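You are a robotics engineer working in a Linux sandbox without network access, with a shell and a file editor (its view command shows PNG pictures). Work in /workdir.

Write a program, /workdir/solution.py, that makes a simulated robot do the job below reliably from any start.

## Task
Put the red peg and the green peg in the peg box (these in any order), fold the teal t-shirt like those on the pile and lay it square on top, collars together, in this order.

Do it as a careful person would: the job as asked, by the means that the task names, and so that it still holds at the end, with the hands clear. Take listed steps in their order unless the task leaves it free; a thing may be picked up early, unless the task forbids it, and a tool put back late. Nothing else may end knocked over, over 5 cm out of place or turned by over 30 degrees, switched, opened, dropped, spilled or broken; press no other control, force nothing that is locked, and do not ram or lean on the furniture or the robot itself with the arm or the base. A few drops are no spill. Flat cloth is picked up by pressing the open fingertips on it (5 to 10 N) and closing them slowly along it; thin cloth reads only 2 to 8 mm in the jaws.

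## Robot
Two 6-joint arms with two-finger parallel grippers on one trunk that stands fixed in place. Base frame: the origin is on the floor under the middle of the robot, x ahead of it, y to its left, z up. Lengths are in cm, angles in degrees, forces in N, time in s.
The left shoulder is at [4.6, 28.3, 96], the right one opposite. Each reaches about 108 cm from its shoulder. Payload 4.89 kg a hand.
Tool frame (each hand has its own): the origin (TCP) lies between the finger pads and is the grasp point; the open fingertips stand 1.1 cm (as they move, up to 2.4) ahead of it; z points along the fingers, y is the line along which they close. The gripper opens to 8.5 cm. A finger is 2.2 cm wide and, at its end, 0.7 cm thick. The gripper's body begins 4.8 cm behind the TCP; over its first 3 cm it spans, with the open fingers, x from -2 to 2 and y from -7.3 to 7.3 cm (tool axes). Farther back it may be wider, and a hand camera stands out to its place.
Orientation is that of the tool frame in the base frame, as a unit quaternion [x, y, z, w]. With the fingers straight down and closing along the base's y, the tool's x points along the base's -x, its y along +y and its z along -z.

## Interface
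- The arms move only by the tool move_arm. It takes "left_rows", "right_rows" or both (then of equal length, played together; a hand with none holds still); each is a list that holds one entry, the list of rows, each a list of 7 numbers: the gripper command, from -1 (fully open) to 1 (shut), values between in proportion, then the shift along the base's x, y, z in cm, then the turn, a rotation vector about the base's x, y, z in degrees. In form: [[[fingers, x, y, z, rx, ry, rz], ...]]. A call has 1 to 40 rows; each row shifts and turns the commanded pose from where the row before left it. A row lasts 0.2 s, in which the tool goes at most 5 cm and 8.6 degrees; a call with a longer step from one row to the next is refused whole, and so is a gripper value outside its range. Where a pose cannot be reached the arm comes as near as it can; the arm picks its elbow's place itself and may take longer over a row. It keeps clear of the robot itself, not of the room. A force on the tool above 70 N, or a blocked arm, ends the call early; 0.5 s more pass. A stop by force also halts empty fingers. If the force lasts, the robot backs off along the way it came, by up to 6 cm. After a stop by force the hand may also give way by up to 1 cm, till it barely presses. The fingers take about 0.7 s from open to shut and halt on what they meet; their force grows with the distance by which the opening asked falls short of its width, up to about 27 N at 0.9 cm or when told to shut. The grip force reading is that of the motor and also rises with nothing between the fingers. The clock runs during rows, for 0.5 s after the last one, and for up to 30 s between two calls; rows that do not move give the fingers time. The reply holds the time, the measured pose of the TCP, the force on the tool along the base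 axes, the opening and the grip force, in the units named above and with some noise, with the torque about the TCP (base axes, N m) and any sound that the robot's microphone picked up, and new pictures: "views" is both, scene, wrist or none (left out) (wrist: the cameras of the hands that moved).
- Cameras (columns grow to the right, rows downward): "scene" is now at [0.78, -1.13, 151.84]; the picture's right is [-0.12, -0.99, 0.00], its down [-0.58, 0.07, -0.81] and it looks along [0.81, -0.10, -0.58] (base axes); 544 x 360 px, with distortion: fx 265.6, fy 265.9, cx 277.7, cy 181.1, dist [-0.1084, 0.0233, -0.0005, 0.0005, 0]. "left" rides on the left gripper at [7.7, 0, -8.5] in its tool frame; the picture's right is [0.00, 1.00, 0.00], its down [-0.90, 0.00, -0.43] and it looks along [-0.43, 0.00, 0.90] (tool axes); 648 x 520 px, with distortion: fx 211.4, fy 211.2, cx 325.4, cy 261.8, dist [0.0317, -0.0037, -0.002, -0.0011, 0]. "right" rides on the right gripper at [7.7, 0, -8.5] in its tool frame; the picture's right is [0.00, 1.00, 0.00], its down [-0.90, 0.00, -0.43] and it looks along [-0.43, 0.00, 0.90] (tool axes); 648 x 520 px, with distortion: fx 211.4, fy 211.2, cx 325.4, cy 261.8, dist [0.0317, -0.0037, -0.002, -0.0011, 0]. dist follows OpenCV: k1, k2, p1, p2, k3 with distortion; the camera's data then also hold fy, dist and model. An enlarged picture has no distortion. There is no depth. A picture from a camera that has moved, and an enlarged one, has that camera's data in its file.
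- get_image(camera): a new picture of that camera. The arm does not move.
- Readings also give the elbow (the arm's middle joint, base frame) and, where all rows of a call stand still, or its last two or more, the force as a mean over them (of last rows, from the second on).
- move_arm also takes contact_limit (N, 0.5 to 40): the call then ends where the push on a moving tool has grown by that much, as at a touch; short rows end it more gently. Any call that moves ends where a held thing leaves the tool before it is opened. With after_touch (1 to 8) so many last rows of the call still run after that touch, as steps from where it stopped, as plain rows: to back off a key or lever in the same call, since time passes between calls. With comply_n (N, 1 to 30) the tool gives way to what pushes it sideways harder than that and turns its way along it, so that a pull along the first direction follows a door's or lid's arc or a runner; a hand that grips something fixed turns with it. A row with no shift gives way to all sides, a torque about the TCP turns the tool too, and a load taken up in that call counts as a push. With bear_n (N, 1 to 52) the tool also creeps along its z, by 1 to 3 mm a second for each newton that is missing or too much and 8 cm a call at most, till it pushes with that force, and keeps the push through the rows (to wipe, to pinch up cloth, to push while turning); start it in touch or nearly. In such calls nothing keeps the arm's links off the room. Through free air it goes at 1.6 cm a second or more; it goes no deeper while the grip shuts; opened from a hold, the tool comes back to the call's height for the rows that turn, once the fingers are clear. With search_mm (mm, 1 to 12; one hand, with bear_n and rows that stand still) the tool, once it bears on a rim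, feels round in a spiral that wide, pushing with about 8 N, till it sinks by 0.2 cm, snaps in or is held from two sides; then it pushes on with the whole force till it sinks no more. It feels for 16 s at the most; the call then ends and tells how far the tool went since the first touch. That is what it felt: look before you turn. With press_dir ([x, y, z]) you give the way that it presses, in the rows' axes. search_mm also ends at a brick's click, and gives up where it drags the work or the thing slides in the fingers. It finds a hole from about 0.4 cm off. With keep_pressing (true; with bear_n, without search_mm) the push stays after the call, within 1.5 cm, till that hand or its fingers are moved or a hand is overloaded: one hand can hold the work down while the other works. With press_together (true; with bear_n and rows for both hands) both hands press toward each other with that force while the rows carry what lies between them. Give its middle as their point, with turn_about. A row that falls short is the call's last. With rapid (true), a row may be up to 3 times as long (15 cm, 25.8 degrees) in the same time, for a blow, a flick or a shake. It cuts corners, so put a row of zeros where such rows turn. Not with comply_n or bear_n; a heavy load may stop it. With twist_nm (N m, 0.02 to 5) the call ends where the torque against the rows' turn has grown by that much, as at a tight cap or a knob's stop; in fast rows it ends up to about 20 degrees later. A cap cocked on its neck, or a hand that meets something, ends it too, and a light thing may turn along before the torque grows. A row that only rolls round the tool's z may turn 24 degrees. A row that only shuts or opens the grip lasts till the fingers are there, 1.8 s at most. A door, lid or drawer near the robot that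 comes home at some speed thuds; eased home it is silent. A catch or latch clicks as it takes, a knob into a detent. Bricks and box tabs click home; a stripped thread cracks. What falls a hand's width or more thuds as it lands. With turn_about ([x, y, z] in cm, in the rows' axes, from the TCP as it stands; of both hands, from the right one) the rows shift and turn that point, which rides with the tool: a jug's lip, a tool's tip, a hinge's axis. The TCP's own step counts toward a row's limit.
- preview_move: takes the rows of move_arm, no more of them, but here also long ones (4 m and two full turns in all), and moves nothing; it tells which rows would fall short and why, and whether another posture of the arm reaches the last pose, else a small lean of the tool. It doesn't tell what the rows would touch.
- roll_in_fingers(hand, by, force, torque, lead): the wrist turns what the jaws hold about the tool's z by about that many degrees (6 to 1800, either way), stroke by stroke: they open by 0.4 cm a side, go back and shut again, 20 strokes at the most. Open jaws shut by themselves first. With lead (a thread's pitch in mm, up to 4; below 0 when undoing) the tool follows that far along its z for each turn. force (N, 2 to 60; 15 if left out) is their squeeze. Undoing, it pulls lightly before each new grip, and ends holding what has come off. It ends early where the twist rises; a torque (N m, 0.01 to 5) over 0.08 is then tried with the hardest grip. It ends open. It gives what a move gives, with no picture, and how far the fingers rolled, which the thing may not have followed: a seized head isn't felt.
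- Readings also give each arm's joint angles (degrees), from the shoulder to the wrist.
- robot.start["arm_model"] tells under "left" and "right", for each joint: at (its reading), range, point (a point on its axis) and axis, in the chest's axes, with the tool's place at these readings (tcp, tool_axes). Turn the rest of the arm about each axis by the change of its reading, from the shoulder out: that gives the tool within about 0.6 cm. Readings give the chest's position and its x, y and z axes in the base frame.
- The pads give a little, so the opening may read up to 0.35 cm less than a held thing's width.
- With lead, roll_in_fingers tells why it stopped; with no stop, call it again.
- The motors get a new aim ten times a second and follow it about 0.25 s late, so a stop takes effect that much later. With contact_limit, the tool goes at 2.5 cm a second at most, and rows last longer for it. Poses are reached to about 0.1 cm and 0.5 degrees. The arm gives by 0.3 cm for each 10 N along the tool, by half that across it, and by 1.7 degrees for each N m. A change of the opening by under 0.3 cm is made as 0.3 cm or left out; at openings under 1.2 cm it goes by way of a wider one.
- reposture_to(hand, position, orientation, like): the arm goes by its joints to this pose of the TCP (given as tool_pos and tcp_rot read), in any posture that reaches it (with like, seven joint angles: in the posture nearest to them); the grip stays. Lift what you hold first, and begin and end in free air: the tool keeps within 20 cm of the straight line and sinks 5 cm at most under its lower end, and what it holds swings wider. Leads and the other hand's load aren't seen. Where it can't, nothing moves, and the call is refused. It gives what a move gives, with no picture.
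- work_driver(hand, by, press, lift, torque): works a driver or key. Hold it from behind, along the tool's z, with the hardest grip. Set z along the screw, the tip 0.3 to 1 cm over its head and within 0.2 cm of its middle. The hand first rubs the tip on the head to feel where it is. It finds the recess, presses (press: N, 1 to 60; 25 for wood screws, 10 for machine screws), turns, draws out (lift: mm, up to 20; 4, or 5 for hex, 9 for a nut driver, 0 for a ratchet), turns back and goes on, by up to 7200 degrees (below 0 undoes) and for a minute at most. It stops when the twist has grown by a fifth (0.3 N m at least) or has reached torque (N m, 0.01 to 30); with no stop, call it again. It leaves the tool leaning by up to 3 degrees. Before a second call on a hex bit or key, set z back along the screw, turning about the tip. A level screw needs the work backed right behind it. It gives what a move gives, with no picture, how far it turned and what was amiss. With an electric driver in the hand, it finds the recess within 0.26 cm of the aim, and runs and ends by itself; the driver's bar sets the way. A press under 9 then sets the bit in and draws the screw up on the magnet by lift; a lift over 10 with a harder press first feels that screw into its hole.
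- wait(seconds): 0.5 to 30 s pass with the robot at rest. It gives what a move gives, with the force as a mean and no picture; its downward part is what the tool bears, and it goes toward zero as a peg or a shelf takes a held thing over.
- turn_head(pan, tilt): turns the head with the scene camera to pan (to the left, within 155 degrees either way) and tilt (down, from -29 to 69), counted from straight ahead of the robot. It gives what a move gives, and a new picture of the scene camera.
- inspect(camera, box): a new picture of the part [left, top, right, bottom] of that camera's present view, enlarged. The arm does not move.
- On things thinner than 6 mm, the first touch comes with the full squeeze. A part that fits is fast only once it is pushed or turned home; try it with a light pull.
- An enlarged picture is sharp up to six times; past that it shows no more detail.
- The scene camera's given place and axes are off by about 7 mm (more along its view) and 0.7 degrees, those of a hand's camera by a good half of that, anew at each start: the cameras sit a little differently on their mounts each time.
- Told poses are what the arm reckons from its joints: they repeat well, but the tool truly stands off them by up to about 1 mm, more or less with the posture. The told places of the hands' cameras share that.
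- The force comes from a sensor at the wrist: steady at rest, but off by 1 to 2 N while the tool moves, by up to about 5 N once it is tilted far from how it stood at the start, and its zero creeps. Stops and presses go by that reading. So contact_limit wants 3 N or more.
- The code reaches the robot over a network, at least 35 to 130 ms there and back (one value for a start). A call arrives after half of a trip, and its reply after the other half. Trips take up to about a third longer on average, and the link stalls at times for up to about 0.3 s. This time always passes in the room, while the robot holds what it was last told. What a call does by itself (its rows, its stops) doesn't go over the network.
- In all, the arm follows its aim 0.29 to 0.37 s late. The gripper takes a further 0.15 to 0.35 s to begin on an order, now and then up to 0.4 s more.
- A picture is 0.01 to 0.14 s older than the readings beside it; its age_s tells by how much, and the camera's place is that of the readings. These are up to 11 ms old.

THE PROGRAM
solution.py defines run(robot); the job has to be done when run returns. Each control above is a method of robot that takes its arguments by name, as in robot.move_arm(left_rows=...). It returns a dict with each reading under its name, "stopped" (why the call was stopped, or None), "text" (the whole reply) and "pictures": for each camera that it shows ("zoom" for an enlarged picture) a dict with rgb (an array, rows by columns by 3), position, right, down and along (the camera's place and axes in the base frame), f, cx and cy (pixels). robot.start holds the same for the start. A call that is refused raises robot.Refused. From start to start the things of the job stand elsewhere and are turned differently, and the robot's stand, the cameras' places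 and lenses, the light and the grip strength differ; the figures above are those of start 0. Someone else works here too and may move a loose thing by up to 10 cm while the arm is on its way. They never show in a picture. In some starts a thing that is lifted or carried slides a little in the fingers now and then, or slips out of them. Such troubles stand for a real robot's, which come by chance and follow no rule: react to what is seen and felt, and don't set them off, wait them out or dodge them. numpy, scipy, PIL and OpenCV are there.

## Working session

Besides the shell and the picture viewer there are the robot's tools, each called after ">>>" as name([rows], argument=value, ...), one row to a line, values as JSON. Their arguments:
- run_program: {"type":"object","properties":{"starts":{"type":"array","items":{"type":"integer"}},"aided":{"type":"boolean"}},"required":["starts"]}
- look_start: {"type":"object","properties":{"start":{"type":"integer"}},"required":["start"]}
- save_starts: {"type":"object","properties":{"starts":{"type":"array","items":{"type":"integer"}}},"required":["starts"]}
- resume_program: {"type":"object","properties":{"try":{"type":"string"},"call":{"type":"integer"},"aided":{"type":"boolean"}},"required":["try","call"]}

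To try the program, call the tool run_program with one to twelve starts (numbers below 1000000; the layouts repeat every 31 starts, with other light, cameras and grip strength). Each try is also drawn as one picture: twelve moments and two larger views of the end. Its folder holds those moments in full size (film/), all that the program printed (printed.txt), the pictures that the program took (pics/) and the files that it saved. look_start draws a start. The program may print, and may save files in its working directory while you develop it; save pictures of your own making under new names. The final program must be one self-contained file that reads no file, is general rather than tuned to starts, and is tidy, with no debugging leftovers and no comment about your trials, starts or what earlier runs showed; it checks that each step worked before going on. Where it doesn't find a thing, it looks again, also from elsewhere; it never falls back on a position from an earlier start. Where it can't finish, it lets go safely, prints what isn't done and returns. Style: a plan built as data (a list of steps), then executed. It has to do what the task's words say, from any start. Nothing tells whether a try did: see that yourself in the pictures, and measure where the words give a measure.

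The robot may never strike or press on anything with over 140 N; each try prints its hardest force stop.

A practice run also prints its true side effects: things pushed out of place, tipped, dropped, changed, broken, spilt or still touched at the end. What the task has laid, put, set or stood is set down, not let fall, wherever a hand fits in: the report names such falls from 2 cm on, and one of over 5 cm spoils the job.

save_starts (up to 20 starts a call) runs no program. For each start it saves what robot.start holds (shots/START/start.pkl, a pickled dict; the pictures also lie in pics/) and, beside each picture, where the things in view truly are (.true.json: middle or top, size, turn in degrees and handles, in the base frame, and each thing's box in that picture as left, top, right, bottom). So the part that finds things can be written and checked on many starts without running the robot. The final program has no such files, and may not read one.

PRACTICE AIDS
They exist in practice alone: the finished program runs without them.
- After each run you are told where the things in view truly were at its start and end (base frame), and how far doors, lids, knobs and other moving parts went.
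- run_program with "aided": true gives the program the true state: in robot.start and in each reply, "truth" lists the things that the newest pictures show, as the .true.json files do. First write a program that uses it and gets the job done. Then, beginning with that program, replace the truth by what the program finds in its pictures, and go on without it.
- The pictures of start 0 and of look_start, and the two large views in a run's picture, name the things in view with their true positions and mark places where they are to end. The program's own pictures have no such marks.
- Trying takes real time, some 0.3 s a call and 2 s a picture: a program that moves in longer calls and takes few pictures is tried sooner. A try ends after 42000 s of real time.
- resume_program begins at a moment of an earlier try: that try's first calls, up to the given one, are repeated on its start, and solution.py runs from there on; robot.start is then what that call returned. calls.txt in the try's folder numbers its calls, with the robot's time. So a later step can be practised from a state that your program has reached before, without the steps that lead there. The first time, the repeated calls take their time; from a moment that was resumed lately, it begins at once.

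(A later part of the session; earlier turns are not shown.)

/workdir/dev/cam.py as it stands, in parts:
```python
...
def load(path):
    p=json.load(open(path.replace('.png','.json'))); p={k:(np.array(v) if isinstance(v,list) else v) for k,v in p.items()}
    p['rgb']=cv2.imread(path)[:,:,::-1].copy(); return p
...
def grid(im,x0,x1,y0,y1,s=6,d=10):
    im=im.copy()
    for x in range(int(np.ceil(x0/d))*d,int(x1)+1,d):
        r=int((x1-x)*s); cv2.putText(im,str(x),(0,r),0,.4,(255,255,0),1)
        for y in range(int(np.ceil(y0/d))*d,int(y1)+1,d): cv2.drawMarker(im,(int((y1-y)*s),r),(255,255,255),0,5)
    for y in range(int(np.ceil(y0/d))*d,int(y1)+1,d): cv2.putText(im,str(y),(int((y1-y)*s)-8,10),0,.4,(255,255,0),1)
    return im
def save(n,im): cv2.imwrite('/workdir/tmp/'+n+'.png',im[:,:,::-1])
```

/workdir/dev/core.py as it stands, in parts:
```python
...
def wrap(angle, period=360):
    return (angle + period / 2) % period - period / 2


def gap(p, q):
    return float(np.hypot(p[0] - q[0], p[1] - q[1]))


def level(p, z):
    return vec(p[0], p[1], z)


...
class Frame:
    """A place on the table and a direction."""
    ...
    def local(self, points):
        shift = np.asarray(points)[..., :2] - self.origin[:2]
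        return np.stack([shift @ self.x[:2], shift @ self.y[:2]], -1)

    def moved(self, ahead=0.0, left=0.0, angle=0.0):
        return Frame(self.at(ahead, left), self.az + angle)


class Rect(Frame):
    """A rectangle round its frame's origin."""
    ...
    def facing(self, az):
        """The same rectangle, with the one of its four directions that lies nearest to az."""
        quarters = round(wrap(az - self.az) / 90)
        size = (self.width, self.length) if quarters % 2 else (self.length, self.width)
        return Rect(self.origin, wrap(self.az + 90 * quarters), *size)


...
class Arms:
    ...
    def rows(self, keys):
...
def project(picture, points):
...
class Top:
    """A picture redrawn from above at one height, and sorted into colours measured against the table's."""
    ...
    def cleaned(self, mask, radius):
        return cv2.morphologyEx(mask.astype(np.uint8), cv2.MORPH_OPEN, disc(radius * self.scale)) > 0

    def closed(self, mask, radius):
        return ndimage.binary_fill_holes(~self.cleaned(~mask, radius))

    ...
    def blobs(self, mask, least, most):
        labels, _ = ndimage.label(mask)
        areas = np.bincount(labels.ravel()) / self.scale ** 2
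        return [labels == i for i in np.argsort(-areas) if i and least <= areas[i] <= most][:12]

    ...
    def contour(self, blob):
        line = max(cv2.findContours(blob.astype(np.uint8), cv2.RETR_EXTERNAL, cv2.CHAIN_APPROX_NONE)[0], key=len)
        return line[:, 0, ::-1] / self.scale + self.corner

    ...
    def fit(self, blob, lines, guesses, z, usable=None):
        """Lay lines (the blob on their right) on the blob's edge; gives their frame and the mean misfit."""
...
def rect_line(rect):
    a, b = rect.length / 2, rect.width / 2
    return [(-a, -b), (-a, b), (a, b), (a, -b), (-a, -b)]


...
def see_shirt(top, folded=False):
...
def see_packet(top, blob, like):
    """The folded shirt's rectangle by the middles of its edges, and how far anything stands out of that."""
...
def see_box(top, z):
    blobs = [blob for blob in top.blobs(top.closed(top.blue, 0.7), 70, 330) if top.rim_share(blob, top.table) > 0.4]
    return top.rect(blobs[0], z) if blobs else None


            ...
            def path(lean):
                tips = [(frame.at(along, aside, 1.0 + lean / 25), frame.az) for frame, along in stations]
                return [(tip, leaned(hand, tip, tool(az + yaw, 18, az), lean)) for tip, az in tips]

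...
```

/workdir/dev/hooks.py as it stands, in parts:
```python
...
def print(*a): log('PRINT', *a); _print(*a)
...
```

```bash
cd /workdir; md5sum solution.py; wc -l solution.py; ls; ls dev | head -100; cat dev/fin.py
```

```text
006ca46f0ca05ef2371e554289e77749  solution.py
1497 solution.py
dev
pics
runs
shots
solution.py
start0
tmp
base0.py
build.sh
cal.py
cal2.py
cam.py
chain.py
col.py
core.py
e1.py
e2.py
e3.py
e4.py
e5.py
e6.py
fin.py
final1
fs.txt
hooks.py
k.py
keys.py
lay.py
lg.py
lib.py
mock.py
mock0.py
mockall.sh
o1.txt
o2.txt
old
old15
old16
old17
old18
old20
old21
opt.py
p1_base.py
p2_vision.py
p3_job.py
pv.py
sh2.py
sheet.py
t_col.py
t_cor.py
t_fin.py
t_pk.py
t_reach.py
t_red.py
t_reg.py
t_st.py
t_tl.py
t_vis.py
t_wood.py
tab.py
tv.py
tv2.py
v1.py
v2.py
x.py
x20.py
# fin.py RUN starts : for final builds; bare pile, laid shirt with the pile's outline, last view of the pile, last view of the box
import sys,glob,os,numpy as np,cv2
import cam
from core import *
S=9; rows=[]
def tile(p,f,z,name,rect=True):
    U,V=np.meshgrid(17-(np.arange(34*S)+.5)/S,16-(np.arange(32*S)+.5)/S,indexing='ij')
    P=f.origin[:2]+U[...,None]*f.x[:2]+V[...,None]*f.y[:2]
    uv=cam.project(p,np.dstack([P,U*0+z])).astype(np.float32); im=cv2.remap(p['rgb'],uv[...,0],uv[...,1],cv2.INTER_CUBIC)
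    im=np.clip(im*(130/max(np.percentile(im,60),1)*.85),0,255).astype(np.uint8).copy()
    if rect: cv2.rectangle(im,(int((16-10.75)*S),int((17-12.2)*S)),(int((16+10.75)*S),int((17+12.2)*S)),(255,255,0),1)
    cv2.putText(im,name,(2,12),0,.45,(0,0,0),1); return im
for s in sys.argv[2].split(','):
    fs=sorted(f for f in glob.glob(f'../runs/{sys.argv[1]}_start{s}/pics/*.png') if 'scene' not in f); P=[cam.load(f) for f in fs]; nm=[s+' '+os.path.basename(f)[:-4] for f in fs]
    def foot(p): return p['position']+p['along']*(p['position'][2]-78)/-p['along'][2]
    def under(p): return p['position']+0.35*(foot(p)-p['position'])
    bare=laid=box=None; on=[]
    for i,p in enumerate(P):
        if p['along'][2]>-.5 or p['position'][2]<100: continue
        b=see_box(Top(p,under(p),77.5,26),74)
        if b and gap(b.origin,under(p))<12: box=(i,b)
        if 'right' not in fs[i] or i<len(P)-16: continue
        r=see_pile(Top(p,under(p),79.2,30),74); t=Top(p,under(p),81.3,30); bl=see_shirt(t,True)
        if r and gap(r.origin,under(p))<14:
            t2=Top(p,r.origin,79.2,32); c=t2.cleaned(t2.closed(t2.cleaned(t2.white&(t2.grid[...,0]>r.origin[0]-12.5),.4)|t2.red,.6),2)
            bare=(i,r); on=[]
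        elif bare and bl is not None and gap(t.grid[bl].mean(0),under(p))<16: on.append((i,t,bl))
    i,r=bare; r=r.facing(0); far=r.at(r.length/2); pile=Frame(far-(23.1/2)*r.x,r.az).moved(.3,0,1.5)
    near=[o for o in on if gap(o[1].grid[o[2]].mean(0),pile.origin)<4]; j,t,bl=near[-1]
    k,ex=see_packet(t,bl,Rect(pile.origin,pile.az,24.4,21.5)); L=pile.local(t.contour(bl)); e=pile.local(k.origin)
    j2,t2,b2=on[-1]; k2,ex2=see_packet(t2,b2,Rect(pile.origin,pile.az,24.4,21.5))
    print(s,'laid %.1f x %.1f off %s turn %.0f sticks out %.1f; edges far %.1f near %.1f left %.1f right %.1f | end %.1f x %.1f out %.1f'%(k.length,k.width,np.round(e,1),wrap(k.az-pile.az),ex,L[:,0].max()-12.2,-L[:,0].min()-12.2,L[:,1].max()-10.75,-L[:,1].min()-10.75,k2.length,k2.width,ex2))
    rows.append(np.hstack([tile(P[i],pile,79.7,nm[i]),tile(P[j],pile,81.4,nm[j]),tile(P[j2],k2,81.4,nm[j2],False),tile(P[box[0]],box[1].facing(0),76,nm[box[0]],False)]))
n=(len(rows)+1)//2; rows+=[rows[0]*0]*(2*n-len(rows))
cam.save('a',np.hstack([np.vstack(rows[:n]),np.vstack(rows[n:])]))
```

```bash
cd /workdir; for s in 313 314 315 323 325 326; do echo $s; ls runs/022_start$s/pics/*.png | xargs -n1 basename | tail -22 | tr '\n' ' '; echo; done; grep -n "def track_pile" -A45 solution.py; grep -n "def measure_packet" -A30 solution.py
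```

```text
313
063_right.png 065_right.png 072_right.png 074_left.png 083_right.png 095_right.png 099_left.png 111_left.png 128_left.png 133_left.png 146_left.png 148_left.png 155_left.png 160_left.png 163_right.png 168_right.png 170_left.png 176_left.png 177_right.png 184_right.png 186_right.png 190_right.png 
314
058_left.png 060_right.png 063_left.png 073_right.png 085_right.png 089_right.png 102_right.png 120_right.png 133_right.png 135_right.png 143_left.png 149_right.png 151_right.png 153_right.png 159_right.png 161_right.png 169_left.png 170_right.png 177_right.png 179_right.png 184_right.png 188_right.png 
315
106_right.png 116_right.png 120_left.png 132_left.png 148_left.png 155_left.png 167_left.png 169_left.png 175_left.png 180_right.png 183_right.png 185_right.png 190_right.png 192_right.png 200_left.png 201_right.png 208_right.png 210_right.png 215_right.png 219_right.png 221_left.png 229_left.png 
323
086_right.png 099_right.png 103_right.png 116_right.png 132_right.png 139_right.png 154_right.png 156_right.png 162_left.png 167_right.png 169_right.png 171_right.png 177_right.png 179_right.png 186_left.png 187_right.png 194_right.png 196_right.png 201_right.png 205_right.png 207_left.png 215_right.png 
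325
085_right.png 097_right.png 101_left.png 113_left.png 130_left.png 136_left.png 150_left.png 152_left.png 159_left.png 164_left.png 167_right.png 169_right.png 174_right.png 177_left.png 183_left.png 184_right.png 191_right.png 193_right.png 198_right.png 202_right.png 204_left.png 212_left.png 
326
062_right.png 065_right.png 071_right.png 073_left.png 083_right.png 095_right.png 099_left.png 110_left.png 127_left.png 141_left.png 143_left.png 149_left.png 155_left.png 157_right.png 163_right.png 165_left.png 173_left.png 174_right.png 181_right.png 183_right.png 187_right.png 192_right.png 
951:    def track_pile(self, expected):
952-        """The pile's frame, from the outline of the uppermost shirt over the table."""
953-        z = self.z + self.pile_height + (-1 if self.rider is None else 1)
954-        self.places['pile'] = expected.origin
955-        for height, back in ((32, -2), (38, 8)):
956-            top = Top(self.view(expected.origin, height, back), expected.origin, z, 32)
957-            shrink = (top.z - self.z) / (top.eye[2] - self.z)
958-            below = top.grid + (top.grid - top.eye[:2]) * shrink / (1 - shrink)
959-            ahead, left = np.moveaxis(self.table.local(below), -1, 0)
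960-            usable = (ahead > 1) & (left > self.table_span[0] + 3)
961-            if self.rider is None:
962-                cloth = top.cleaned(top.closed(top.cleaned(top.white & usable, 0.4) | top.red, 0.6), 2)
963-                blob = min(top.blobs(cloth, 150, 900), key=lambda blob: gap(top.grid[blob].mean(0), expected.origin),
964-                           default=None)
965-                line = rect_line(self.pile_home)
966-            else:
967-                blob, line, usable = see_shirt(top, folded=True), self.rider, None
968-            if blob is not None:
969-                guesses = [Frame(origin, expected.az + angle) for angle in (-20, -10, 0, 10, 20)
970-                           for origin in (expected.origin, top.grid[blob].mean(0))]
971-                found, misfit = top.fit(blob, [line], guesses, self.z, usable)
972-                if misfit < 0.8:
973-                    self.places['pile'] = found.origin
974-                    return self.pile_home.placed(found.origin, found.az)
975-        raise Trouble('cannot make out the pile')
976-
977-    def drag(self, thing, goal, height):
978-        """Press on the middle of a flat thing and draw it to a frame; gives the height at which it was felt."""
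979-        arms, hand = self.arms, nearest_hand((thing.origin + goal.origin) / 2)
980-        points = [self.above(thing.origin, height + 3), self.above(goal.origin, height)]
981-        rot = upright(hand, points, outward(hand, max(points, key=lambda point: gap(point, arm_base(hand)))), least=8)
982-        if rot is None:
983-            raise Trouble('the pile is out of reach')
984-        self.travel(self.alone(hand, (self.above(thing.origin, height + 2.5), rot, 8.0)))
985-        felt = self.touch(hand, 7) - self.z
986-        press = arms.tip(hand) - 0.65 * UP
987-        with suppress(Trouble):
988-            arms.move({hand: (press,)}, pause(),
989-                      {hand: (level(goal.origin, press[2]), turn(UP, wrap(goal.az - thing.az)) * rot), 'step': 1.6}, pause())
990-        return felt
991-
992-    def slide_pile(self, goal):
993-        """Draw the bare pile to a frame."""
994-        if self.pile_home is None:
995-            self.pile_home = self.pile = self.find('pile')
996-        for attempt in range(4):
1377:    def measure_packet(self):
1378-        """See the folded shirt where it was laid; tells whether it has the right size, with nothing sticking out."""
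1379-        like = Rect(self.packet.origin, self.packet.az, self.fold_length, self.fold_width)
1380-        height = like.origin[2] - self.z
1381-        top = Top(self.view(like.origin, height + 26, -2, az=like.az), like.origin, like.origin[2] + 1.3, 30)
1382-        blob = see_shirt(top, folded=True)
1383-        packet, excess = (None, None) if blob is None else see_packet(top, blob, like)
1384-        if packet is None:
1385-            raise Trouble('cannot see the folded shirt')
1386-        self.packet, self.outline = packet, packet.local(top.grid[blob])
1387-        self.places['shirt'] = level(packet.origin, self.z)
1388-        if height > 0:
1389-            line = self.pile.local(top.contour(blob)[::6])
1390-            clockwise = np.sum(line[:-1, 0] * line[1:, 1] - line[:-1, 1] * line[1:, 0]) < 0
1391-            self.rider = list(line if clockwise else line[::-1])
1392-        return max(abs(packet.length - like.length), abs(packet.width - like.width)) < 2.5 and excess < 2.0
1393-
1394-    def layer_left(self, grip, back, width):
1395-        """Whether cloth still lies beyond one of the hands, which have gone that far back from their grip."""
1396-        for hand in HANDS:
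1397-            ahead, left = self.lying_cloth(hand, grip.moved(-back, SIDE[hand] * width / 2)).T
1398-            if ((ahead > back - 0.7) & (np.abs(left) < 4.5)).sum() > 64:
1399-                return True
1400-        return False
1401-
1402-    def stack(self):
1403-        """Take the folded shirt by its collar end, through all layers, and lay it on the pile."""
1404-        self.measure_packet()
1405-        arms, packet, (bite, opening, inset, tilt) = self.arms, self.packet, PACKET_PINCH
1406-        left, right = (self.edge_at(side, packet.length / 2 - bite) for side in (1, -1))
1407-        middle, width = np.clip((left - right) / 2, -1.5, 1.5), np.clip(left + right - 2 * inset, 13, 14)
```

```bash
cd /workdir; sed -n 1080,1497p solution.py
```

```text
            raise Miss('a hand caught too little cloth')

    def check_hold(self, hands=HANDS):
        if not all(self.arms.holds(hand) for hand in hands):
            raise Trouble('a hand has no cloth')

    def let_go(self):
        """Set down on the table whatever the hands hold, and open them."""
        arms = self.arms
        holding = [hand for hand in HANDS if arms.holds(hand)]
        try:
            if holding and self.lane:
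                middle = self.lane.local(np.mean([arms.tip(hand) for hand in holding], 0))
                spots = {hand: self.lane.local(arms.tip(hand)) - middle for hand in holding}
                height = max(arms.tip(hand)[2] for hand in holding) - self.z
                ahead, left = max(middle[0], 24 if height > 12 else 6), np.clip(middle[1], -12, 12)
                for up in (max(height, 8), 3):
                    arms.move({hand: (self.lane.at(ahead + a, left + 0.7 * b, up), tool(self.lane.az - 60 * SIDE[hand]))
                               for hand, (a, b) in spots.items()}, feel=None if up > 3 else 8)
        except Trouble:
            pass
        shut = [hand for hand in HANDS if arms.width(hand) < 2.8]
        if shut:
            arms.move(jaws(5.5, shut, 2), pause(2))

    def corner(self, hand, top, blob, direction):
        """The corner of the shirt that lies farthest in a direction and can be pinched, and where it points."""
        beside_pile = (np.abs(self.pile.local(top.grid)) < vec(self.pile.length, self.pile.width) / 2 + 5).all(-1)
        in_reach = np.linalg.norm(top.grid - arm_base(hand)[:2], axis=-1) < 103
        usable = blob & in_reach & ~beside_pile & (self.table.local(top.grid)[..., 0] > 1)
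        if not usable.any():
            raise Trouble('the shirt is out of reach')
        points, extent = top.grid[usable], top.grid @ direction[:2]
        corner = top.grid[top.blobs(usable & (extent > extent[usable].max() - 0.5), 0, np.inf)[0]].mean(0)
        return corner, azimuth(corner - points[np.linalg.norm(points - corner, axis=1) < 6].mean(0))

    def take_corner(self, hand, look, bearing, bite):
        """Pinch up the farthest corner at a bearing from the lane.  After a miss, look again and take in more."""
        for more in (0.0, 0.8, 1.6):
            corner, out = self.corner(hand, *look(), heading(self.lane.az + bearing))
            opening = 3.2 + more / 2
            spot = self.above(corner, 0) - (bite + more - opening / 2) * heading(out)
            rot = upright(hand, [spot], out + 90)
            if rot is None:
                rot = stretched(hand, spot, tool(outward(hand, spot)))
            with suppress(Miss):
                return self.pinch({hand: (spot, rot)}, opening, clear=11)
        raise Trouble('a hand gets no hold of the shirt')

    def over_the_edge(self, width, left=0.0):
        """Keys that hang the held shirt before the table and draw it up over the edge, which smooths it."""
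        lane = self.lane.moved(0, left)
        return [pair(lane, ahead, up, width) for ahead, up in ((-6, 30), (-4, 16), (6, 9), (24, 8))]

    def hang(self, hand, start, *way):
        """Lift the shirt by one hand till it hangs free, that far left in the lane, and lower it through (left, up)."""
        arms, lane, rot = self.arms, self.lane, tool(self.lane.az - 60 * SIDE[hand])
        arms.move({hand: (self.above(arms.tip(hand), max(arms.tip(hand)[2] - self.z, 18)),)},
                  {hand: (lane.at(15, start, 62), rot), 'step': 6}, pause(3),
                  *[{hand: (lane.at(15, left, up), rot), 'step': 3.5} for left, up in way], pause())
        self.check_hold([hand])

    def trail(self, hand):
        """Hang the shirt from a hand and trail it over the table; the other hand takes its lowest corner."""
        lane, side = self.lane, SIDE[hand]
        end = lane.at(14, -7 * side)

        def look():
            top = Top(self.view(end - 2 * side * lane.y, 22, 0, 0, OTHER[hand], lane.az), end, self.z + 0.5, 30)
            blobs = top.blobs(top.cleaned(top.teal, 0.4), 30, np.inf)
            if not blobs:
                raise Trouble('cannot see the trailing corner')
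            return top, blobs[0]

        self.hang(hand, -6 * side, (-8 * side, 56), (22 * side, 35))
        self.take_corner(OTHER[hand], look, -90 * side, 2.3)

    def take_loose_end(self):
        """Get a corner of the shirt into the left hand: at once, passed on by the right hand, or as that trails it."""
        lane, (hand, bearing, passed_on) = self.lane, self.loose_end
        left = lane.local(self.places['shirt'] + 4 * heading(lane.az + bearing))[1]
        self.loose_end = LooseEnd(OTHER[hand], -135 * SIDE[hand])
        self.take_corner(hand, lambda: self.look_at_lane(10, 36, left), bearing, 2.8)
        if passed_on:
            self.hang('right', -12, (-5, 14), (11, 2.2))
            self.arms.move(jaws(5.5, ['right'], 2), pause(2))
            self.take_corner('left', lambda: self.look_at_lane(10, 36, 4), 90, 2.8)
        elif hand == 'right':
            self.trail('right')
            self.arms.move({'left': (lane.at(14, 8, 20),), 'right': (lane.at(15, -18, 28),)},
                           {'left': (lane.at(15, 8, 42),), 'right': (lane.at(15, -14, 22),)}, jaws(7, ['right'], 2), pause(3))
            self.travel({'right': self.parked('right')})

    def lay_stretched(self, span):
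        """Stretch the shirt between the hands and draw it onto the table; the left hand keeps its hold."""
        arms, lane = self.arms, self.lane
        arms.move({'right': (lane.at(14, -10, 20),), 'left': (lane.at(14, 24, 42),)},
                  pair(lane, 10, 42, span - 8), pair(lane, 2, 37, span), pause())
        self.check_hold()
        arms.move(*self.over_the_edge(span, -1), {'left': (lane.at(39, 23, 1.5),), 'right': (lane.at(39, 23 - span, 9),)},
                  {'right': (lane.at(39, -20, 2),)})
        self.check_hold()
        arms.move(jaws(4.5, ['right'], 2), pause())

    def see_hem(self):
        """The view of the lane, and the hem's frame if it lies free and flat on the robot's side."""
        top, blob = self.look_at_lane(9, 40)
        guesses = [Frame(point, az) for point in top.contour(blob)[::4] for az in self.lane.az + np.arange(144, 217, 6)]
        hem, misfit = top.fit(blob, [hem_line(BODY_HALF_WIDTH, 14, 0)], guesses, self.z)
        return top, blob, hem if misfit < 0.45 and abs(wrap(hem.az - self.lane.az - 180)) < 28 else None

    def spread(self):
        """Lay the shirt out between its sleeves.  However else it comes to lie, it shows where a sleeve is."""
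        if self.pile_fetched:
            self.clear_pile()
        self.take_loose_end()
        self.trail('left')
        self.lay_stretched(SLEEVE_SPAN)
        top, blob, hem = self.see_hem()
        corner = self.corner('right', top, blob, heading(self.lane.az - 135))[0]
        span = gap(corner, self.arms.tip('left')) + 1
        exchange = hem is None and self.lane.local(corner)[0] < 29 and -7 < span - SLEEVE_SPAN < 9
        if exchange:
            self.take_corner('right', lambda: self.look_at_lane(9, 40), -135, 2.3)
            self.lay_stretched(min(span, SLEEVE_SPAN))
            hem = self.see_hem()[2]
        self.arms.move(jaws(5.5, ['left'], 2), pause(2))
        if hem is None:
            self.loose_end = LooseEnd('left', 135) if exchange else LooseEnd('right', -55, passed_on=True)
            raise Trouble('the shirt does not lie flat')

    def turn_over(self):
        """Take the shirt by its hem and draw it onto the table again, face down, as far as the hands can work."""
        arms, lane, (bite, opening, inset, tilt) = self.arms, self.lane, HEM_PINCH
        hem, width = self.see_hem()[2], 2 * (BODY_HALF_WIDTH - inset)
        if hem is None:
            raise Trouble('the hem does not lie free')
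        bite, opening = bite + self.deeper / 2, opening + self.deeper / 2
        self.pinch(pair(hem.moved(0, 0, 180), bite - opening / 2, 0.15, width, tilt), opening, least=TWO_LAYERS)
        width += 0.5
        far = min(SHIRT_LENGTH - 1, reach(lane, width / 2, 40), reach(lane, 3, 39) + SHIRT_LENGTH - CORNER_HOLD - 1)
        tilt = least_tilt(lambda t: listed(pair(lane, far, 2.5, width, t)), most=38)
        tilt = 38 if tilt is None else tilt
        arms.move({hand: (self.above(arms.tip(hand), 8),) for hand in HANDS}, pair(lane, 14, 30, width),
                  pair(lane, 12, 50, width), dict(pair(lane, -6, 50, width), step=3), pause(2))
        self.check_hold()
        arms.move(*self.over_the_edge(width), dict(pair(lane, far - 6, 4, width, tilt), step=4),
                  dict(pair(lane, far, 2.2, width, tilt), step=2))
        self.check_hold()
        arms.move(opened(pair(lane, far - 1, 4.4, width, tilt), 7.5), pause(2), dict(pair(lane, far - 1, 12, width, tilt), step=3))
        self.loose_end = LooseEnd('right', -45)
        self.shirt = lane.moved(far + 1.5 - SHIRT_LENGTH)
        if self.fit_shirt(lambda length: [hem_line(BODY_HALF_WIDTH, 22)]) > 0.6:
            raise Trouble('the shirt does not lie flat')
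        self.sleeves = {side: self.edge_at(side, SLEEVE_HOLD) for side in (1, -1)}

    # ------------------------------------------------------------ folding

    def fit_shirt(self, lines=None):
        """See the face-down shirt and note its outline.  Fits lines(its length) to it; gives their misfit."""
        top, blob = self.look_at_lane(9, 40)
        misfit = 0.0
        if lines:
            length = np.clip(np.ptp(self.shirt.local(top.grid[blob])[:, 0]) - 0.5, SHIRT_LENGTH - 3.5, SHIRT_LENGTH)
            guesses = [self.shirt.moved(ahead, left, angle) for ahead in (-2, 0, 2) for left in (-2, 0, 2) for angle in (-4, 0, 4)]
            self.shirt, misfit = top.fit(blob, lines(length), guesses, self.z)
        self.outline = self.shirt.local(top.grid[blob])
        t, s = np.moveaxis(self.shirt.local(top.grid), -1, 0)
        body = (t > 5) & (t < SHIRT_LENGTH - 5) & (np.abs(s) < 7) & top.seen & (self.lane.local(top.grid)[..., 0] > 1)
        if top.area(body & blob & top.red) > 8:
            self.loose_end = LooseEnd('left', -110)
            raise Trouble('the shirt lies face up')
        if top.area(body & ~blob) > 30 or abs(wrap(self.shirt.az - self.lane.az)) > 12:
            raise Trouble('the shirt does not lie flat')
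        return misfit

    def fit_strip(self, sides):
        """Fit the collar, the narrowed hem and that much of the sides."""
        half = self.fold_width / 2 - 0.6
        return self.fit_shirt(lambda length: [collar_line(half - 0.5), hem_line(half, sides, length)])

    def edge_at(self, side, t):
        across = side * self.outline[np.abs(self.outline[:, 0] - t) < 1.1, 1]
        return np.percentile(across, 99) if len(across) else 0.0

    def fold_in(self, side, t, pleat=0.0):
        """Pinch the shirt's edge at t and lay it over the line of the side fold, allowing for cloth in a pleat."""
        shirt, edge, (bite, opening, *_) = self.shirt, self.edge_at(side, t), SIDE_PINCH
        line, inward = min(self.fold_width / 2 - FOLD_MARGIN, edge - 3.7), -side * shirt.y
        for along in np.arange(t, t - 8, -0.5):
            spot = shirt.at(along, side * (edge - bite + opening / 2))
            end = shirt.at(along - pleat / 2, side * (2 * line - edge - pleat + bite), 2)
            ways = [(hand, upright(hand, [spot], shirt.az, most=36)) for hand in sorted(HANDS, key=lambda h: gap(spot, arm_base(h)))]
            ways = [(hand, rot, stretched(hand, end + 2 * inward - 0.5 * UP, rot)) for hand, rot in ways if rot is not None]
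            ways = [way for way in ways if slant(way[2]) < 42.5]
            if ways:
                break
        else:
            raise Trouble("the shirt's side is out of reach")
        hand, rot, laying = ways[0]
        try:
            self.pinch({hand: (spot, rot)}, opening)
        except Miss:
            return
        hinge, out = level((spot + end) / 2, self.z), level((spot - end) / 2, 0)
        radius = np.linalg.norm(out)
        arc = [hinge + a * out + (b * radius + 1) * UP for a, b in ((0.9, 0.55), (0.1, 0.85), (-0.6, 0.55))]
        end = self.above(end, 1.2 + corner_drop(laying))
        self.arms.move(*[{hand: (tip, rot), 'step': 4} for tip in arc], {hand: (end, laying), 'step': 3},
                       {hand: (end + 0.5 * inward, laying, 4.2), 'rows': 2}, pause(2), {hand: (end + 2 * inward, laying)})

    def fold_hem_corners(self):
        for attempt in range(4):
            wide = [side for side in (1, -1) if self.edge_at(side, CORNER_HOLD + 1) > self.fold_width / 2 + 2.2]
            if not wide:
                return
            if attempt < 3:
                for side in wide:
                    self.fold_in(side, CORNER_HOLD)
                self.fit_shirt()
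        raise Trouble('a corner of the hem is not turned in')

    def slide_on(self):
        """Press on the shirt with both hands and slide it on, till its collar lies on the table."""
        for attempt in range(3):
            shirt = self.shirt
            distance = 1.0 - self.lane.local(shirt.origin)[0]
            if distance < 1.3 + attempt:
                return
            for t in np.arange(CORNER_HOLD - 3, 20, -1):
                rots = {hand: upright(hand, [shirt.at(t + distance, 7 * SIDE[hand])], shirt.az) for hand in HANDS}
                if all(rot is not None for rot in rots.values()):
                    break
            else:
                raise Trouble('the shirt is out of reach')
            self.press({hand: (shirt.at(t, 7 * SIDE[hand]), rot) for hand, rot in rots.items()}, 3.2)
            self.arms.move(dict({hand: (self.arms.tip(hand) + distance * shirt.x,) for hand in HANDS}, step=1.5), pause())
            self.shirt = shirt.moved(distance)
            self.fit_strip(3)
        raise Trouble('the shirt does not slide')

    def fold_sleeves(self):
        for side in (1, -1):
            self.fold_in(side, SLEEVE_HOLD, np.clip(self.sleeves[side] - self.edge_at(side, SLEEVE_HOLD), 0, 3.5))
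        for attempt in range(5):
            misfit = self.fit_strip(42)
            edge, side, t = max((self.edge_at(side, t), side, t) for side in (1, -1) for t in np.arange(4.0, CORNER_HOLD - 6))
            if edge < self.fold_width / 2 + 1.6 + 0.2 * attempt or attempt == 4:
                break
            self.fold_in(side, t)
        if misfit > 0.9:
            raise Trouble('the sides are not folded straight')

    def lying_cloth(self, hand, frame):
        """The cloth that lies about a frame, as points in it, seen by a hand that holds the rest of it up."""
        top = Top(self.picture(hand), frame.origin, frame.origin[2] + 0.6, 24)
        return frame.local(top.grid[top.cleaned(top.teal, 0.5)])

    def release(self, end, key, way):
        """Open the hands over the cloth's held end and tip it forward."""
        self.check_hold()
        self.arms.move(opened(key(end, way.opening / 2 - 1, 2.4), way.opening), pause(2))
        with suppress(Trouble):
            self.arms.move(dict(key(end, way.ahead, way.up), step=1.5))

    def lay_collar(self, end, free, key):
        """Carry the held collar end over onto the hem, till the hands are at this frame, and let go."""
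        arc = [dict(key(end, (a - 1) * free, b * free + 1.5), step=step)
               for a, b, step in ((0.05, 0.85, 4.9), (0.6, 0.62, 4.9), (0.9, 0.22, 4.9), (1.0, 0.05, 2))]
        self.arms.move(*arc, pause())
        self.release(end, key, COLLAR_RELEASE)

    def fold_half(self):
        """Draw the strip nearer by its collar end, and turn that end over onto the hem."""
        half = self.fold_width / 2 - 0.6
        self.fit_strip(42)
        strip, (bite, opening, inset, _) = self.shirt, COLLAR_PINCH
        left, right = (np.clip(self.edge_at(side, 5), half - 2, half + 1) for side in (1, -1))
        width = left + right - 2 * inset
        depth = collar_depth(width / 2) + bite + self.deeper
        self.pinch(pair(strip.moved(0, (left - right) / 2), depth - opening / 2, 0, width, 0, 14), opening)

        def key(frame, ahead, up):
            return pair(frame, ahead, up, width + 0.6, 0, 14)

        edge = strip.moved(-self.lane.local(strip.origin)[0])
        self.arms.move(dict(key(edge, 6, 8), step=3), dict(key(edge, -1, 15), step=3), dict(key(edge, -9.5, 18), step=2), pause())
        self.check_hold()
        hem = edge.moved(SHIRT_LENGTH - 21.7)
        points = self.lying_cloth('left', hem)
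        ends = [points[np.abs(points[:, 1] - left) < 0.6, 0].max(initial=-6) for left in range(-6, 7, 2)]
        hem = hem.moved(np.clip(np.median(ends), -6, 6))
        self.lay_collar(hem.moved(COLLAR_LEAD - depth), self.fold_length - depth - 0.5, key)
        self.packet = Rect(hem.at(-self.fold_length / 2), hem.az, self.fold_length, self.fold_width)
        if not self.measure_packet():
            raise Trouble('the fold is not neat')

    def measure_packet(self):
        """See the folded shirt where it was laid; tells whether it has the right size, with nothing sticking out."""
        like = Rect(self.packet.origin, self.packet.az, self.fold_length, self.fold_width)
        height = like.origin[2] - self.z
        top = Top(self.view(like.origin, height + 26, -2, az=like.az), like.origin, like.origin[2] + 1.3, 30)
        blob = see_shirt(top, folded=True)
        packet, excess = (None, None) if blob is None else see_packet(top, blob, like)
        if packet is None:
            raise Trouble('cannot see the folded shirt')
        self.packet, self.outline = packet, packet.local(top.grid[blob])
        self.places['shirt'] = level(packet.origin, self.z)
        if height > 0:
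            line = self.pile.local(top.contour(blob)[::6])
            clockwise = np.sum(line[:-1, 0] * line[1:, 1] - line[:-1, 1] * line[1:, 0]) < 0
            self.rider = list(line if clockwise else line[::-1])
        return max(abs(packet.length - like.length), abs(packet.width - like.width)) < 2.5 and excess < 2.0

    def layer_left(self, grip, back, width):
        """Whether cloth still lies beyond one of the hands, which have gone that far back from their grip."""
        for hand in HANDS:
            ahead, left = self.lying_cloth(hand, grip.moved(-back, SIDE[hand] * width / 2)).T
            if ((ahead > back - 0.7) & (np.abs(left) < 4.5)).sum() > 64:
                return True
        return False

    def stack(self):
        """Take the folded shirt by its collar end, through all layers, and lay it on the pile."""
        self.measure_packet()
        arms, packet, (bite, opening, inset, tilt) = self.arms, self.packet, PACKET_PINCH
        left, right = (self.edge_at(side, packet.length / 2 - bite) for side in (1, -1))
        middle, width = np.clip((left - right) / 2, -1.5, 1.5), np.clip(left + right - 2 * inset, 13, 14)
        ends = [self.outline[np.abs(self.outline[:, 1] - middle - side * width / 2) < 0.6, 0].max(initial=0) for side in (1, -1)]
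        far, bite, opening = np.mean(ends), bite + self.deeper, opening + self.deeper
        bite += np.clip(np.ptp(ends) / 2, 0, 0.7)
        hang = packet.length / 2 + far - bite

        def key(frame, ahead, up, apart=0.6, tilt=0):
            poses = {}
            for hand in HANDS:
                lean = least_tilt(lambda lean: [(hand, *pair(frame, 3.5, 2, width, 0, lean)[hand])], 14) or 34
                poses[hand] = pair(frame, ahead, up, width + apart, tilt, lean)[hand]
            return poses

        grip = packet.moved(far - bite, middle)
        self.pinch(key(grip, opening / 2, 0.25, 0, tilt), opening, self.pile_height + 6, draw=-opening / 2 * grip.x)
        arms.move(dict(key(grip, -7, 9), step=2.5), pause(2))
        self.check_hold()
        if self.layer_left(grip, 7, width):
            arms.move(dict(key(grip, 0, 2.2), step=2), pause())
            self.release(grip, key, PACKET_RELEASE)
            raise Miss('the hands missed a layer')
        top = self.pile.moved(far - bite + 1.2, middle + 0.4)
        top.origin[2] += self.pile_height
        drape = [(-hang - 3, hang - 3, 3), (-hang + 2, hang - 4, 3), (-0.5 * hang, 0.62 * hang, 3), (-4, 5, 3), (0, 2.2, 1.5)]
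        arms.move(dict(key(grip, -10, hang - 2), step=4), key(grip, -13, top.origin[2] - grip.origin[2] + hang + 4),
                  dict(key(top, -hang - 3, hang + 4), step=4), pause(2))
        self.check_hold()
        arms.move(*[dict(key(top, ahead, up), step=step) for ahead, up, step in drape], pause())
        self.release(top, key, PACKET_RELEASE)
        self.packet = packet.placed(top.at(bite - far - 0.7, -middle), top.az)

    def square_up(self):
        """See the laid shirt, and slide it on the pile if it lies off the middle or askew."""
        wanted = self.pile.moved(0.3, 0, 1.5)
        for attempt in range(4):
            if not self.measure_packet():
                raise Trouble('the fold is not neat')
            packet = self.packet
            shift, twist = level(wanted.origin - packet.origin, 0), wrap(wanted.az - packet.az)
            if np.abs(wanted.local(packet.origin)).max() < 1.5 + 0.2 * attempt and abs(twist) < 8 + attempt:
                return
            self.packet = packet.placed(packet.origin + shift, wanted.az)
            lead = CLOTH_LAG * shift / max(np.linalg.norm(shift), 1)
            self.drag(packet, Frame(self.packet.origin + lead, wanted.az + twist / 2), self.pile_height + 3)
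        raise Trouble('the shirt is not square on the pile')


# A step that fails is tried again, or the plan goes back to an earlier one; either uses up a try of that step.
Step = namedtuple('Step', 'name action arguments tries again_from tidying', defaults=((), 2, None, False))

PLAN = [
    Step('look over the table', Job.survey),
    Step('put the red peg in the box', Job.stow_peg, ('red',)),
    Step('put the green peg in the box', Job.stow_peg, ('green',)),
    Step('make room for folding', Job.make_room),
    Step('spread the shirt', Job.spread, tries=8),
    Step('turn it face down', Job.turn_over, tries=10, again_from=Job.spread),
    Step('turn the corners of its hem in', Job.fold_hem_corners, again_from=Job.spread),
    Step('slide it fully onto the table', Job.slide_on, again_from=Job.spread),
    Step('turn its sleeves in', Job.fold_sleeves, again_from=Job.spread),
    Step('fold it in half', Job.fold_half, tries=10, again_from=Job.spread),
    Step('bring the pile within reach', Job.fetch_pile),
    Step('lay the shirt on the pile', Job.stack, tries=10, again_from=Job.spread),
    Step('set it square', Job.square_up, again_from=Job.spread),
    Step('push the pile back', Job.restore_pile, tidying=True),
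    Step('put the box back', Job.restore_box, tidying=True),
    Step('take the hands clear', Job.park, tidying=True),
]


def run(robot):
    job, used, undone, index = Job(robot), Counter(), [], 0
    while index < len(PLAN):
        step = PLAN[index]
        if used[index] >= step.tries or (undone and not step.tidying):
            undone.append(step.name)
            index += 1
            continue
        try:
            step.action(job, *step.arguments)
            job.misses = 0
            index += 1
        except (Trouble, robot.Refused) as trouble:
            print(f'{step.name}: {trouble}')
            with suppress(Trouble, robot.Refused):
                job.let_go()
            job.misses = job.misses + 1 if isinstance(trouble, Miss) and job.misses < 3 else 0
            if step.again_from and not job.misses:
                index = [other.action for other in PLAN].index(step.again_from)
            used[index] += 1
    print('Not done: ' + '; '.join(undone) if undone else 'Done.')
```

```bash
cd /workdir/dev; cat > fin.py <<'EOF'
# fin.py RUN starts : for final builds; bare pile, laid shirt with the pile's outline, last view of the pile, last view of the box
import sys,glob,os,numpy as np,cv2
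import cam
from core import *
S=9; rows=[]
def tile(p,f,z,name,rect=True):
    U,V=np.meshgrid(17-(np.arange(34*S)+.5)/S,16-(np.arange(32*S)+.5)/S,indexing='ij')
    P=f.origin[:2]+U[...,None]*f.x[:2]+V[...,None]*f.y[:2]
    uv=cam.project(p,np.dstack([P,U*0+z])).astype(np.float32); im=cv2.remap(p['rgb'],uv[...,0],uv[...,1],cv2.INTER_CUBIC)
    im=np.clip(im*(130/max(np.percentile(im,60),1)*.85),0,255).astype(np.uint8).copy()
    if rect: cv2.rectangle(im,(int((16-10.75)*S),int((17-12.2)*S)),(int((16+10.75)*S),int((17+12.2)*S)),(255,255,0),1)
    cv2.putText(im,name,(2,12),0,.45,(0,0,0),1); return im
def foot(p): return p['position']+p['along']*(p['position'][2]-78)/-p['along'][2]
def under(p): return p['position']+0.35*(foot(p)-p['position'])
for s in sys.argv[2].split(','):
    fs=sorted(f for f in glob.glob(f'../runs/{sys.argv[1]}_start{s}/pics/*.png') if 'scene' not in f); P=[cam.load(f) for f in fs]; nm=[s+' '+os.path.basename(f)[:-4] for f in fs]
    q=max(i for i in range(1,len(P)) if P[i]['position'][2]<99 and P[i-1]['position'][2]<99 and 'right' in fs[i] and 'left' in fs[i-1])
    # laid shirt: pictures after the pair
    on=[]
    for i in range(q+1,len(P)):
        t=Top(P[i],under(P[i]),81.5,30); bl=see_shirt(t,True)
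        if bl is not None and gap(t.grid[bl].mean(0),under(P[i]))<14: on.append((i,t,bl))
    mid=on[0][1].grid[on[0][2]].mean(0)
    k0,_=None,None
    best=None
    for i in range(q-2,q-6,-1):
        if gap(under(P[i]),mid)>14: continue
        top=Top(P[i],level(mid,74),79.2,32)
        near=np.linalg.norm(top.grid-mid,axis=-1)<18.5
        cloth=top.cleaned(top.closed(top.cleaned(top.white&near,0.4)|top.red,0.6),2)
        blob=min(top.blobs(cloth,150,900),key=lambda b:gap(top.grid[b].mean(0),mid),default=None)
        if blob is None: continue
        c=top.grid[blob].mean(0)
        f,m=top.fit(blob,[rect_line(Rect(level(c,74),0,23.1,21.4))],[Frame(level(c,74),a) for a in range(-40,41,10)],74,near)
        if m<.8: best=(i,f,m); break
    i,f,m=best; pile=f.moved(.3,0,1.5)
    near=[o for o in on if gap(o[1].grid[o[2]].mean(0),pile.origin)<4]; j,t,bl=near[-1]
    k,ex=see_packet(t,bl,Rect(pile.origin,pile.az,24.4,21.5)); L=pile.local(t.contour(bl)); e=pile.local(k.origin)
    j2,t2,b2=on[-1]; c2=level(t2.grid[b2].mean(0),74)
    k2,ex2=min((r for r in (see_packet(t2,b2,Rect(c2,a,24.4,21.5)) for a in (-30,0,30)) if r[0] is not None),key=lambda r:r[1])
    print(s,'pile misfit %.2f; laid %.1f x %.1f off %s turn %.0f sticks out %.1f; edges far %.1f near %.1f left %.1f right %.1f | end %.1f x %.1f out %.1f'%(m,k.length,k.width,np.round(e,1),wrap(k.az-pile.az),ex,L[:,0].max()-12.2,-L[:,0].min()-12.2,L[:,1].max()-10.75,-L[:,1].min()-10.75,k2.length,k2.width,ex2))
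    box=None
    for n,p in enumerate(P):
        if p['along'][2]>-.5 or p['position'][2]<100: continue
        b=see_box(Top(p,under(p),77.5,26),74)
        if b and gap(b.origin,under(p))<12: box=(n,b)
    rows.append(np.hstack([tile(P[i],pile,79.7,nm[i]),tile(P[j],pile,81.4,nm[j]),tile(P[j2],k2,81.4,nm[j2],False),tile(P[box[0]],box[1].facing(0),76,nm[box[0]],False)]))
n=(len(rows)+1)//2; rows+=[rows[0]*0]*(2*n-len(rows))
cam.save('a',np.hstack([np.vstack(rows[:n]),np.vstack(rows[n:])]))
EOF
rm -f ../tmp/a.png; time python fin.py 022 313,314,315,323,325,326; md5sum ../solution.py
```

```text
006ca46f0ca05ef2371e554289e77749  ../solution.pyTraceback (most recent call last):
  File "/workdir/dev/fin.py", line 37, in <module>
    near=[o for o in on if gap(o[1].grid[o[2]].mean(0),pile.origin)<4]; j,t,bl=near[-1]
                                                                               ~~~~^^^^
IndexError: list index out of range

real	0m1.568s
user	0m1.665s
sys	0m0.096s
```

```bash
cd /workdir/dev; python - <<'EOF'
import glob,os,cam,numpy as np,cv2
rows=[]
for s in (313,314,315,323,325,326):
    fs=sorted(f for f in glob.glob(f'../runs/022_start{s}/pics/*.png') if 'scene' not in f)
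    P=[cam.load(f) for f in fs]
    q=max(i for i in range(1,len(P)) if P[i]['position'][2]<99 and P[i-1]['position'][2]<99 and 'right' in fs[i] and 'left' in fs[i-1])
    r=[]
    for i in [q-3,q-2]+list(range(q+1,q+5)):
        if i<len(P):
            im=cv2.resize(P[i]['rgb'],(324,260)).copy(); cv2.putText(im,f'{s} '+os.path.basename(fs[i])[:-4]+' '+str(np.round(P[i]['position']).astype(int)),(2,14),0,.45,(255,0,0),1)
        else: im=np.zeros((260,324,3),np.uint8)
        r.append(im)
    rows.append(np.hstack(r))
cam.save('a',np.vstack(rows))
EOF
```

```text
(no output)
```

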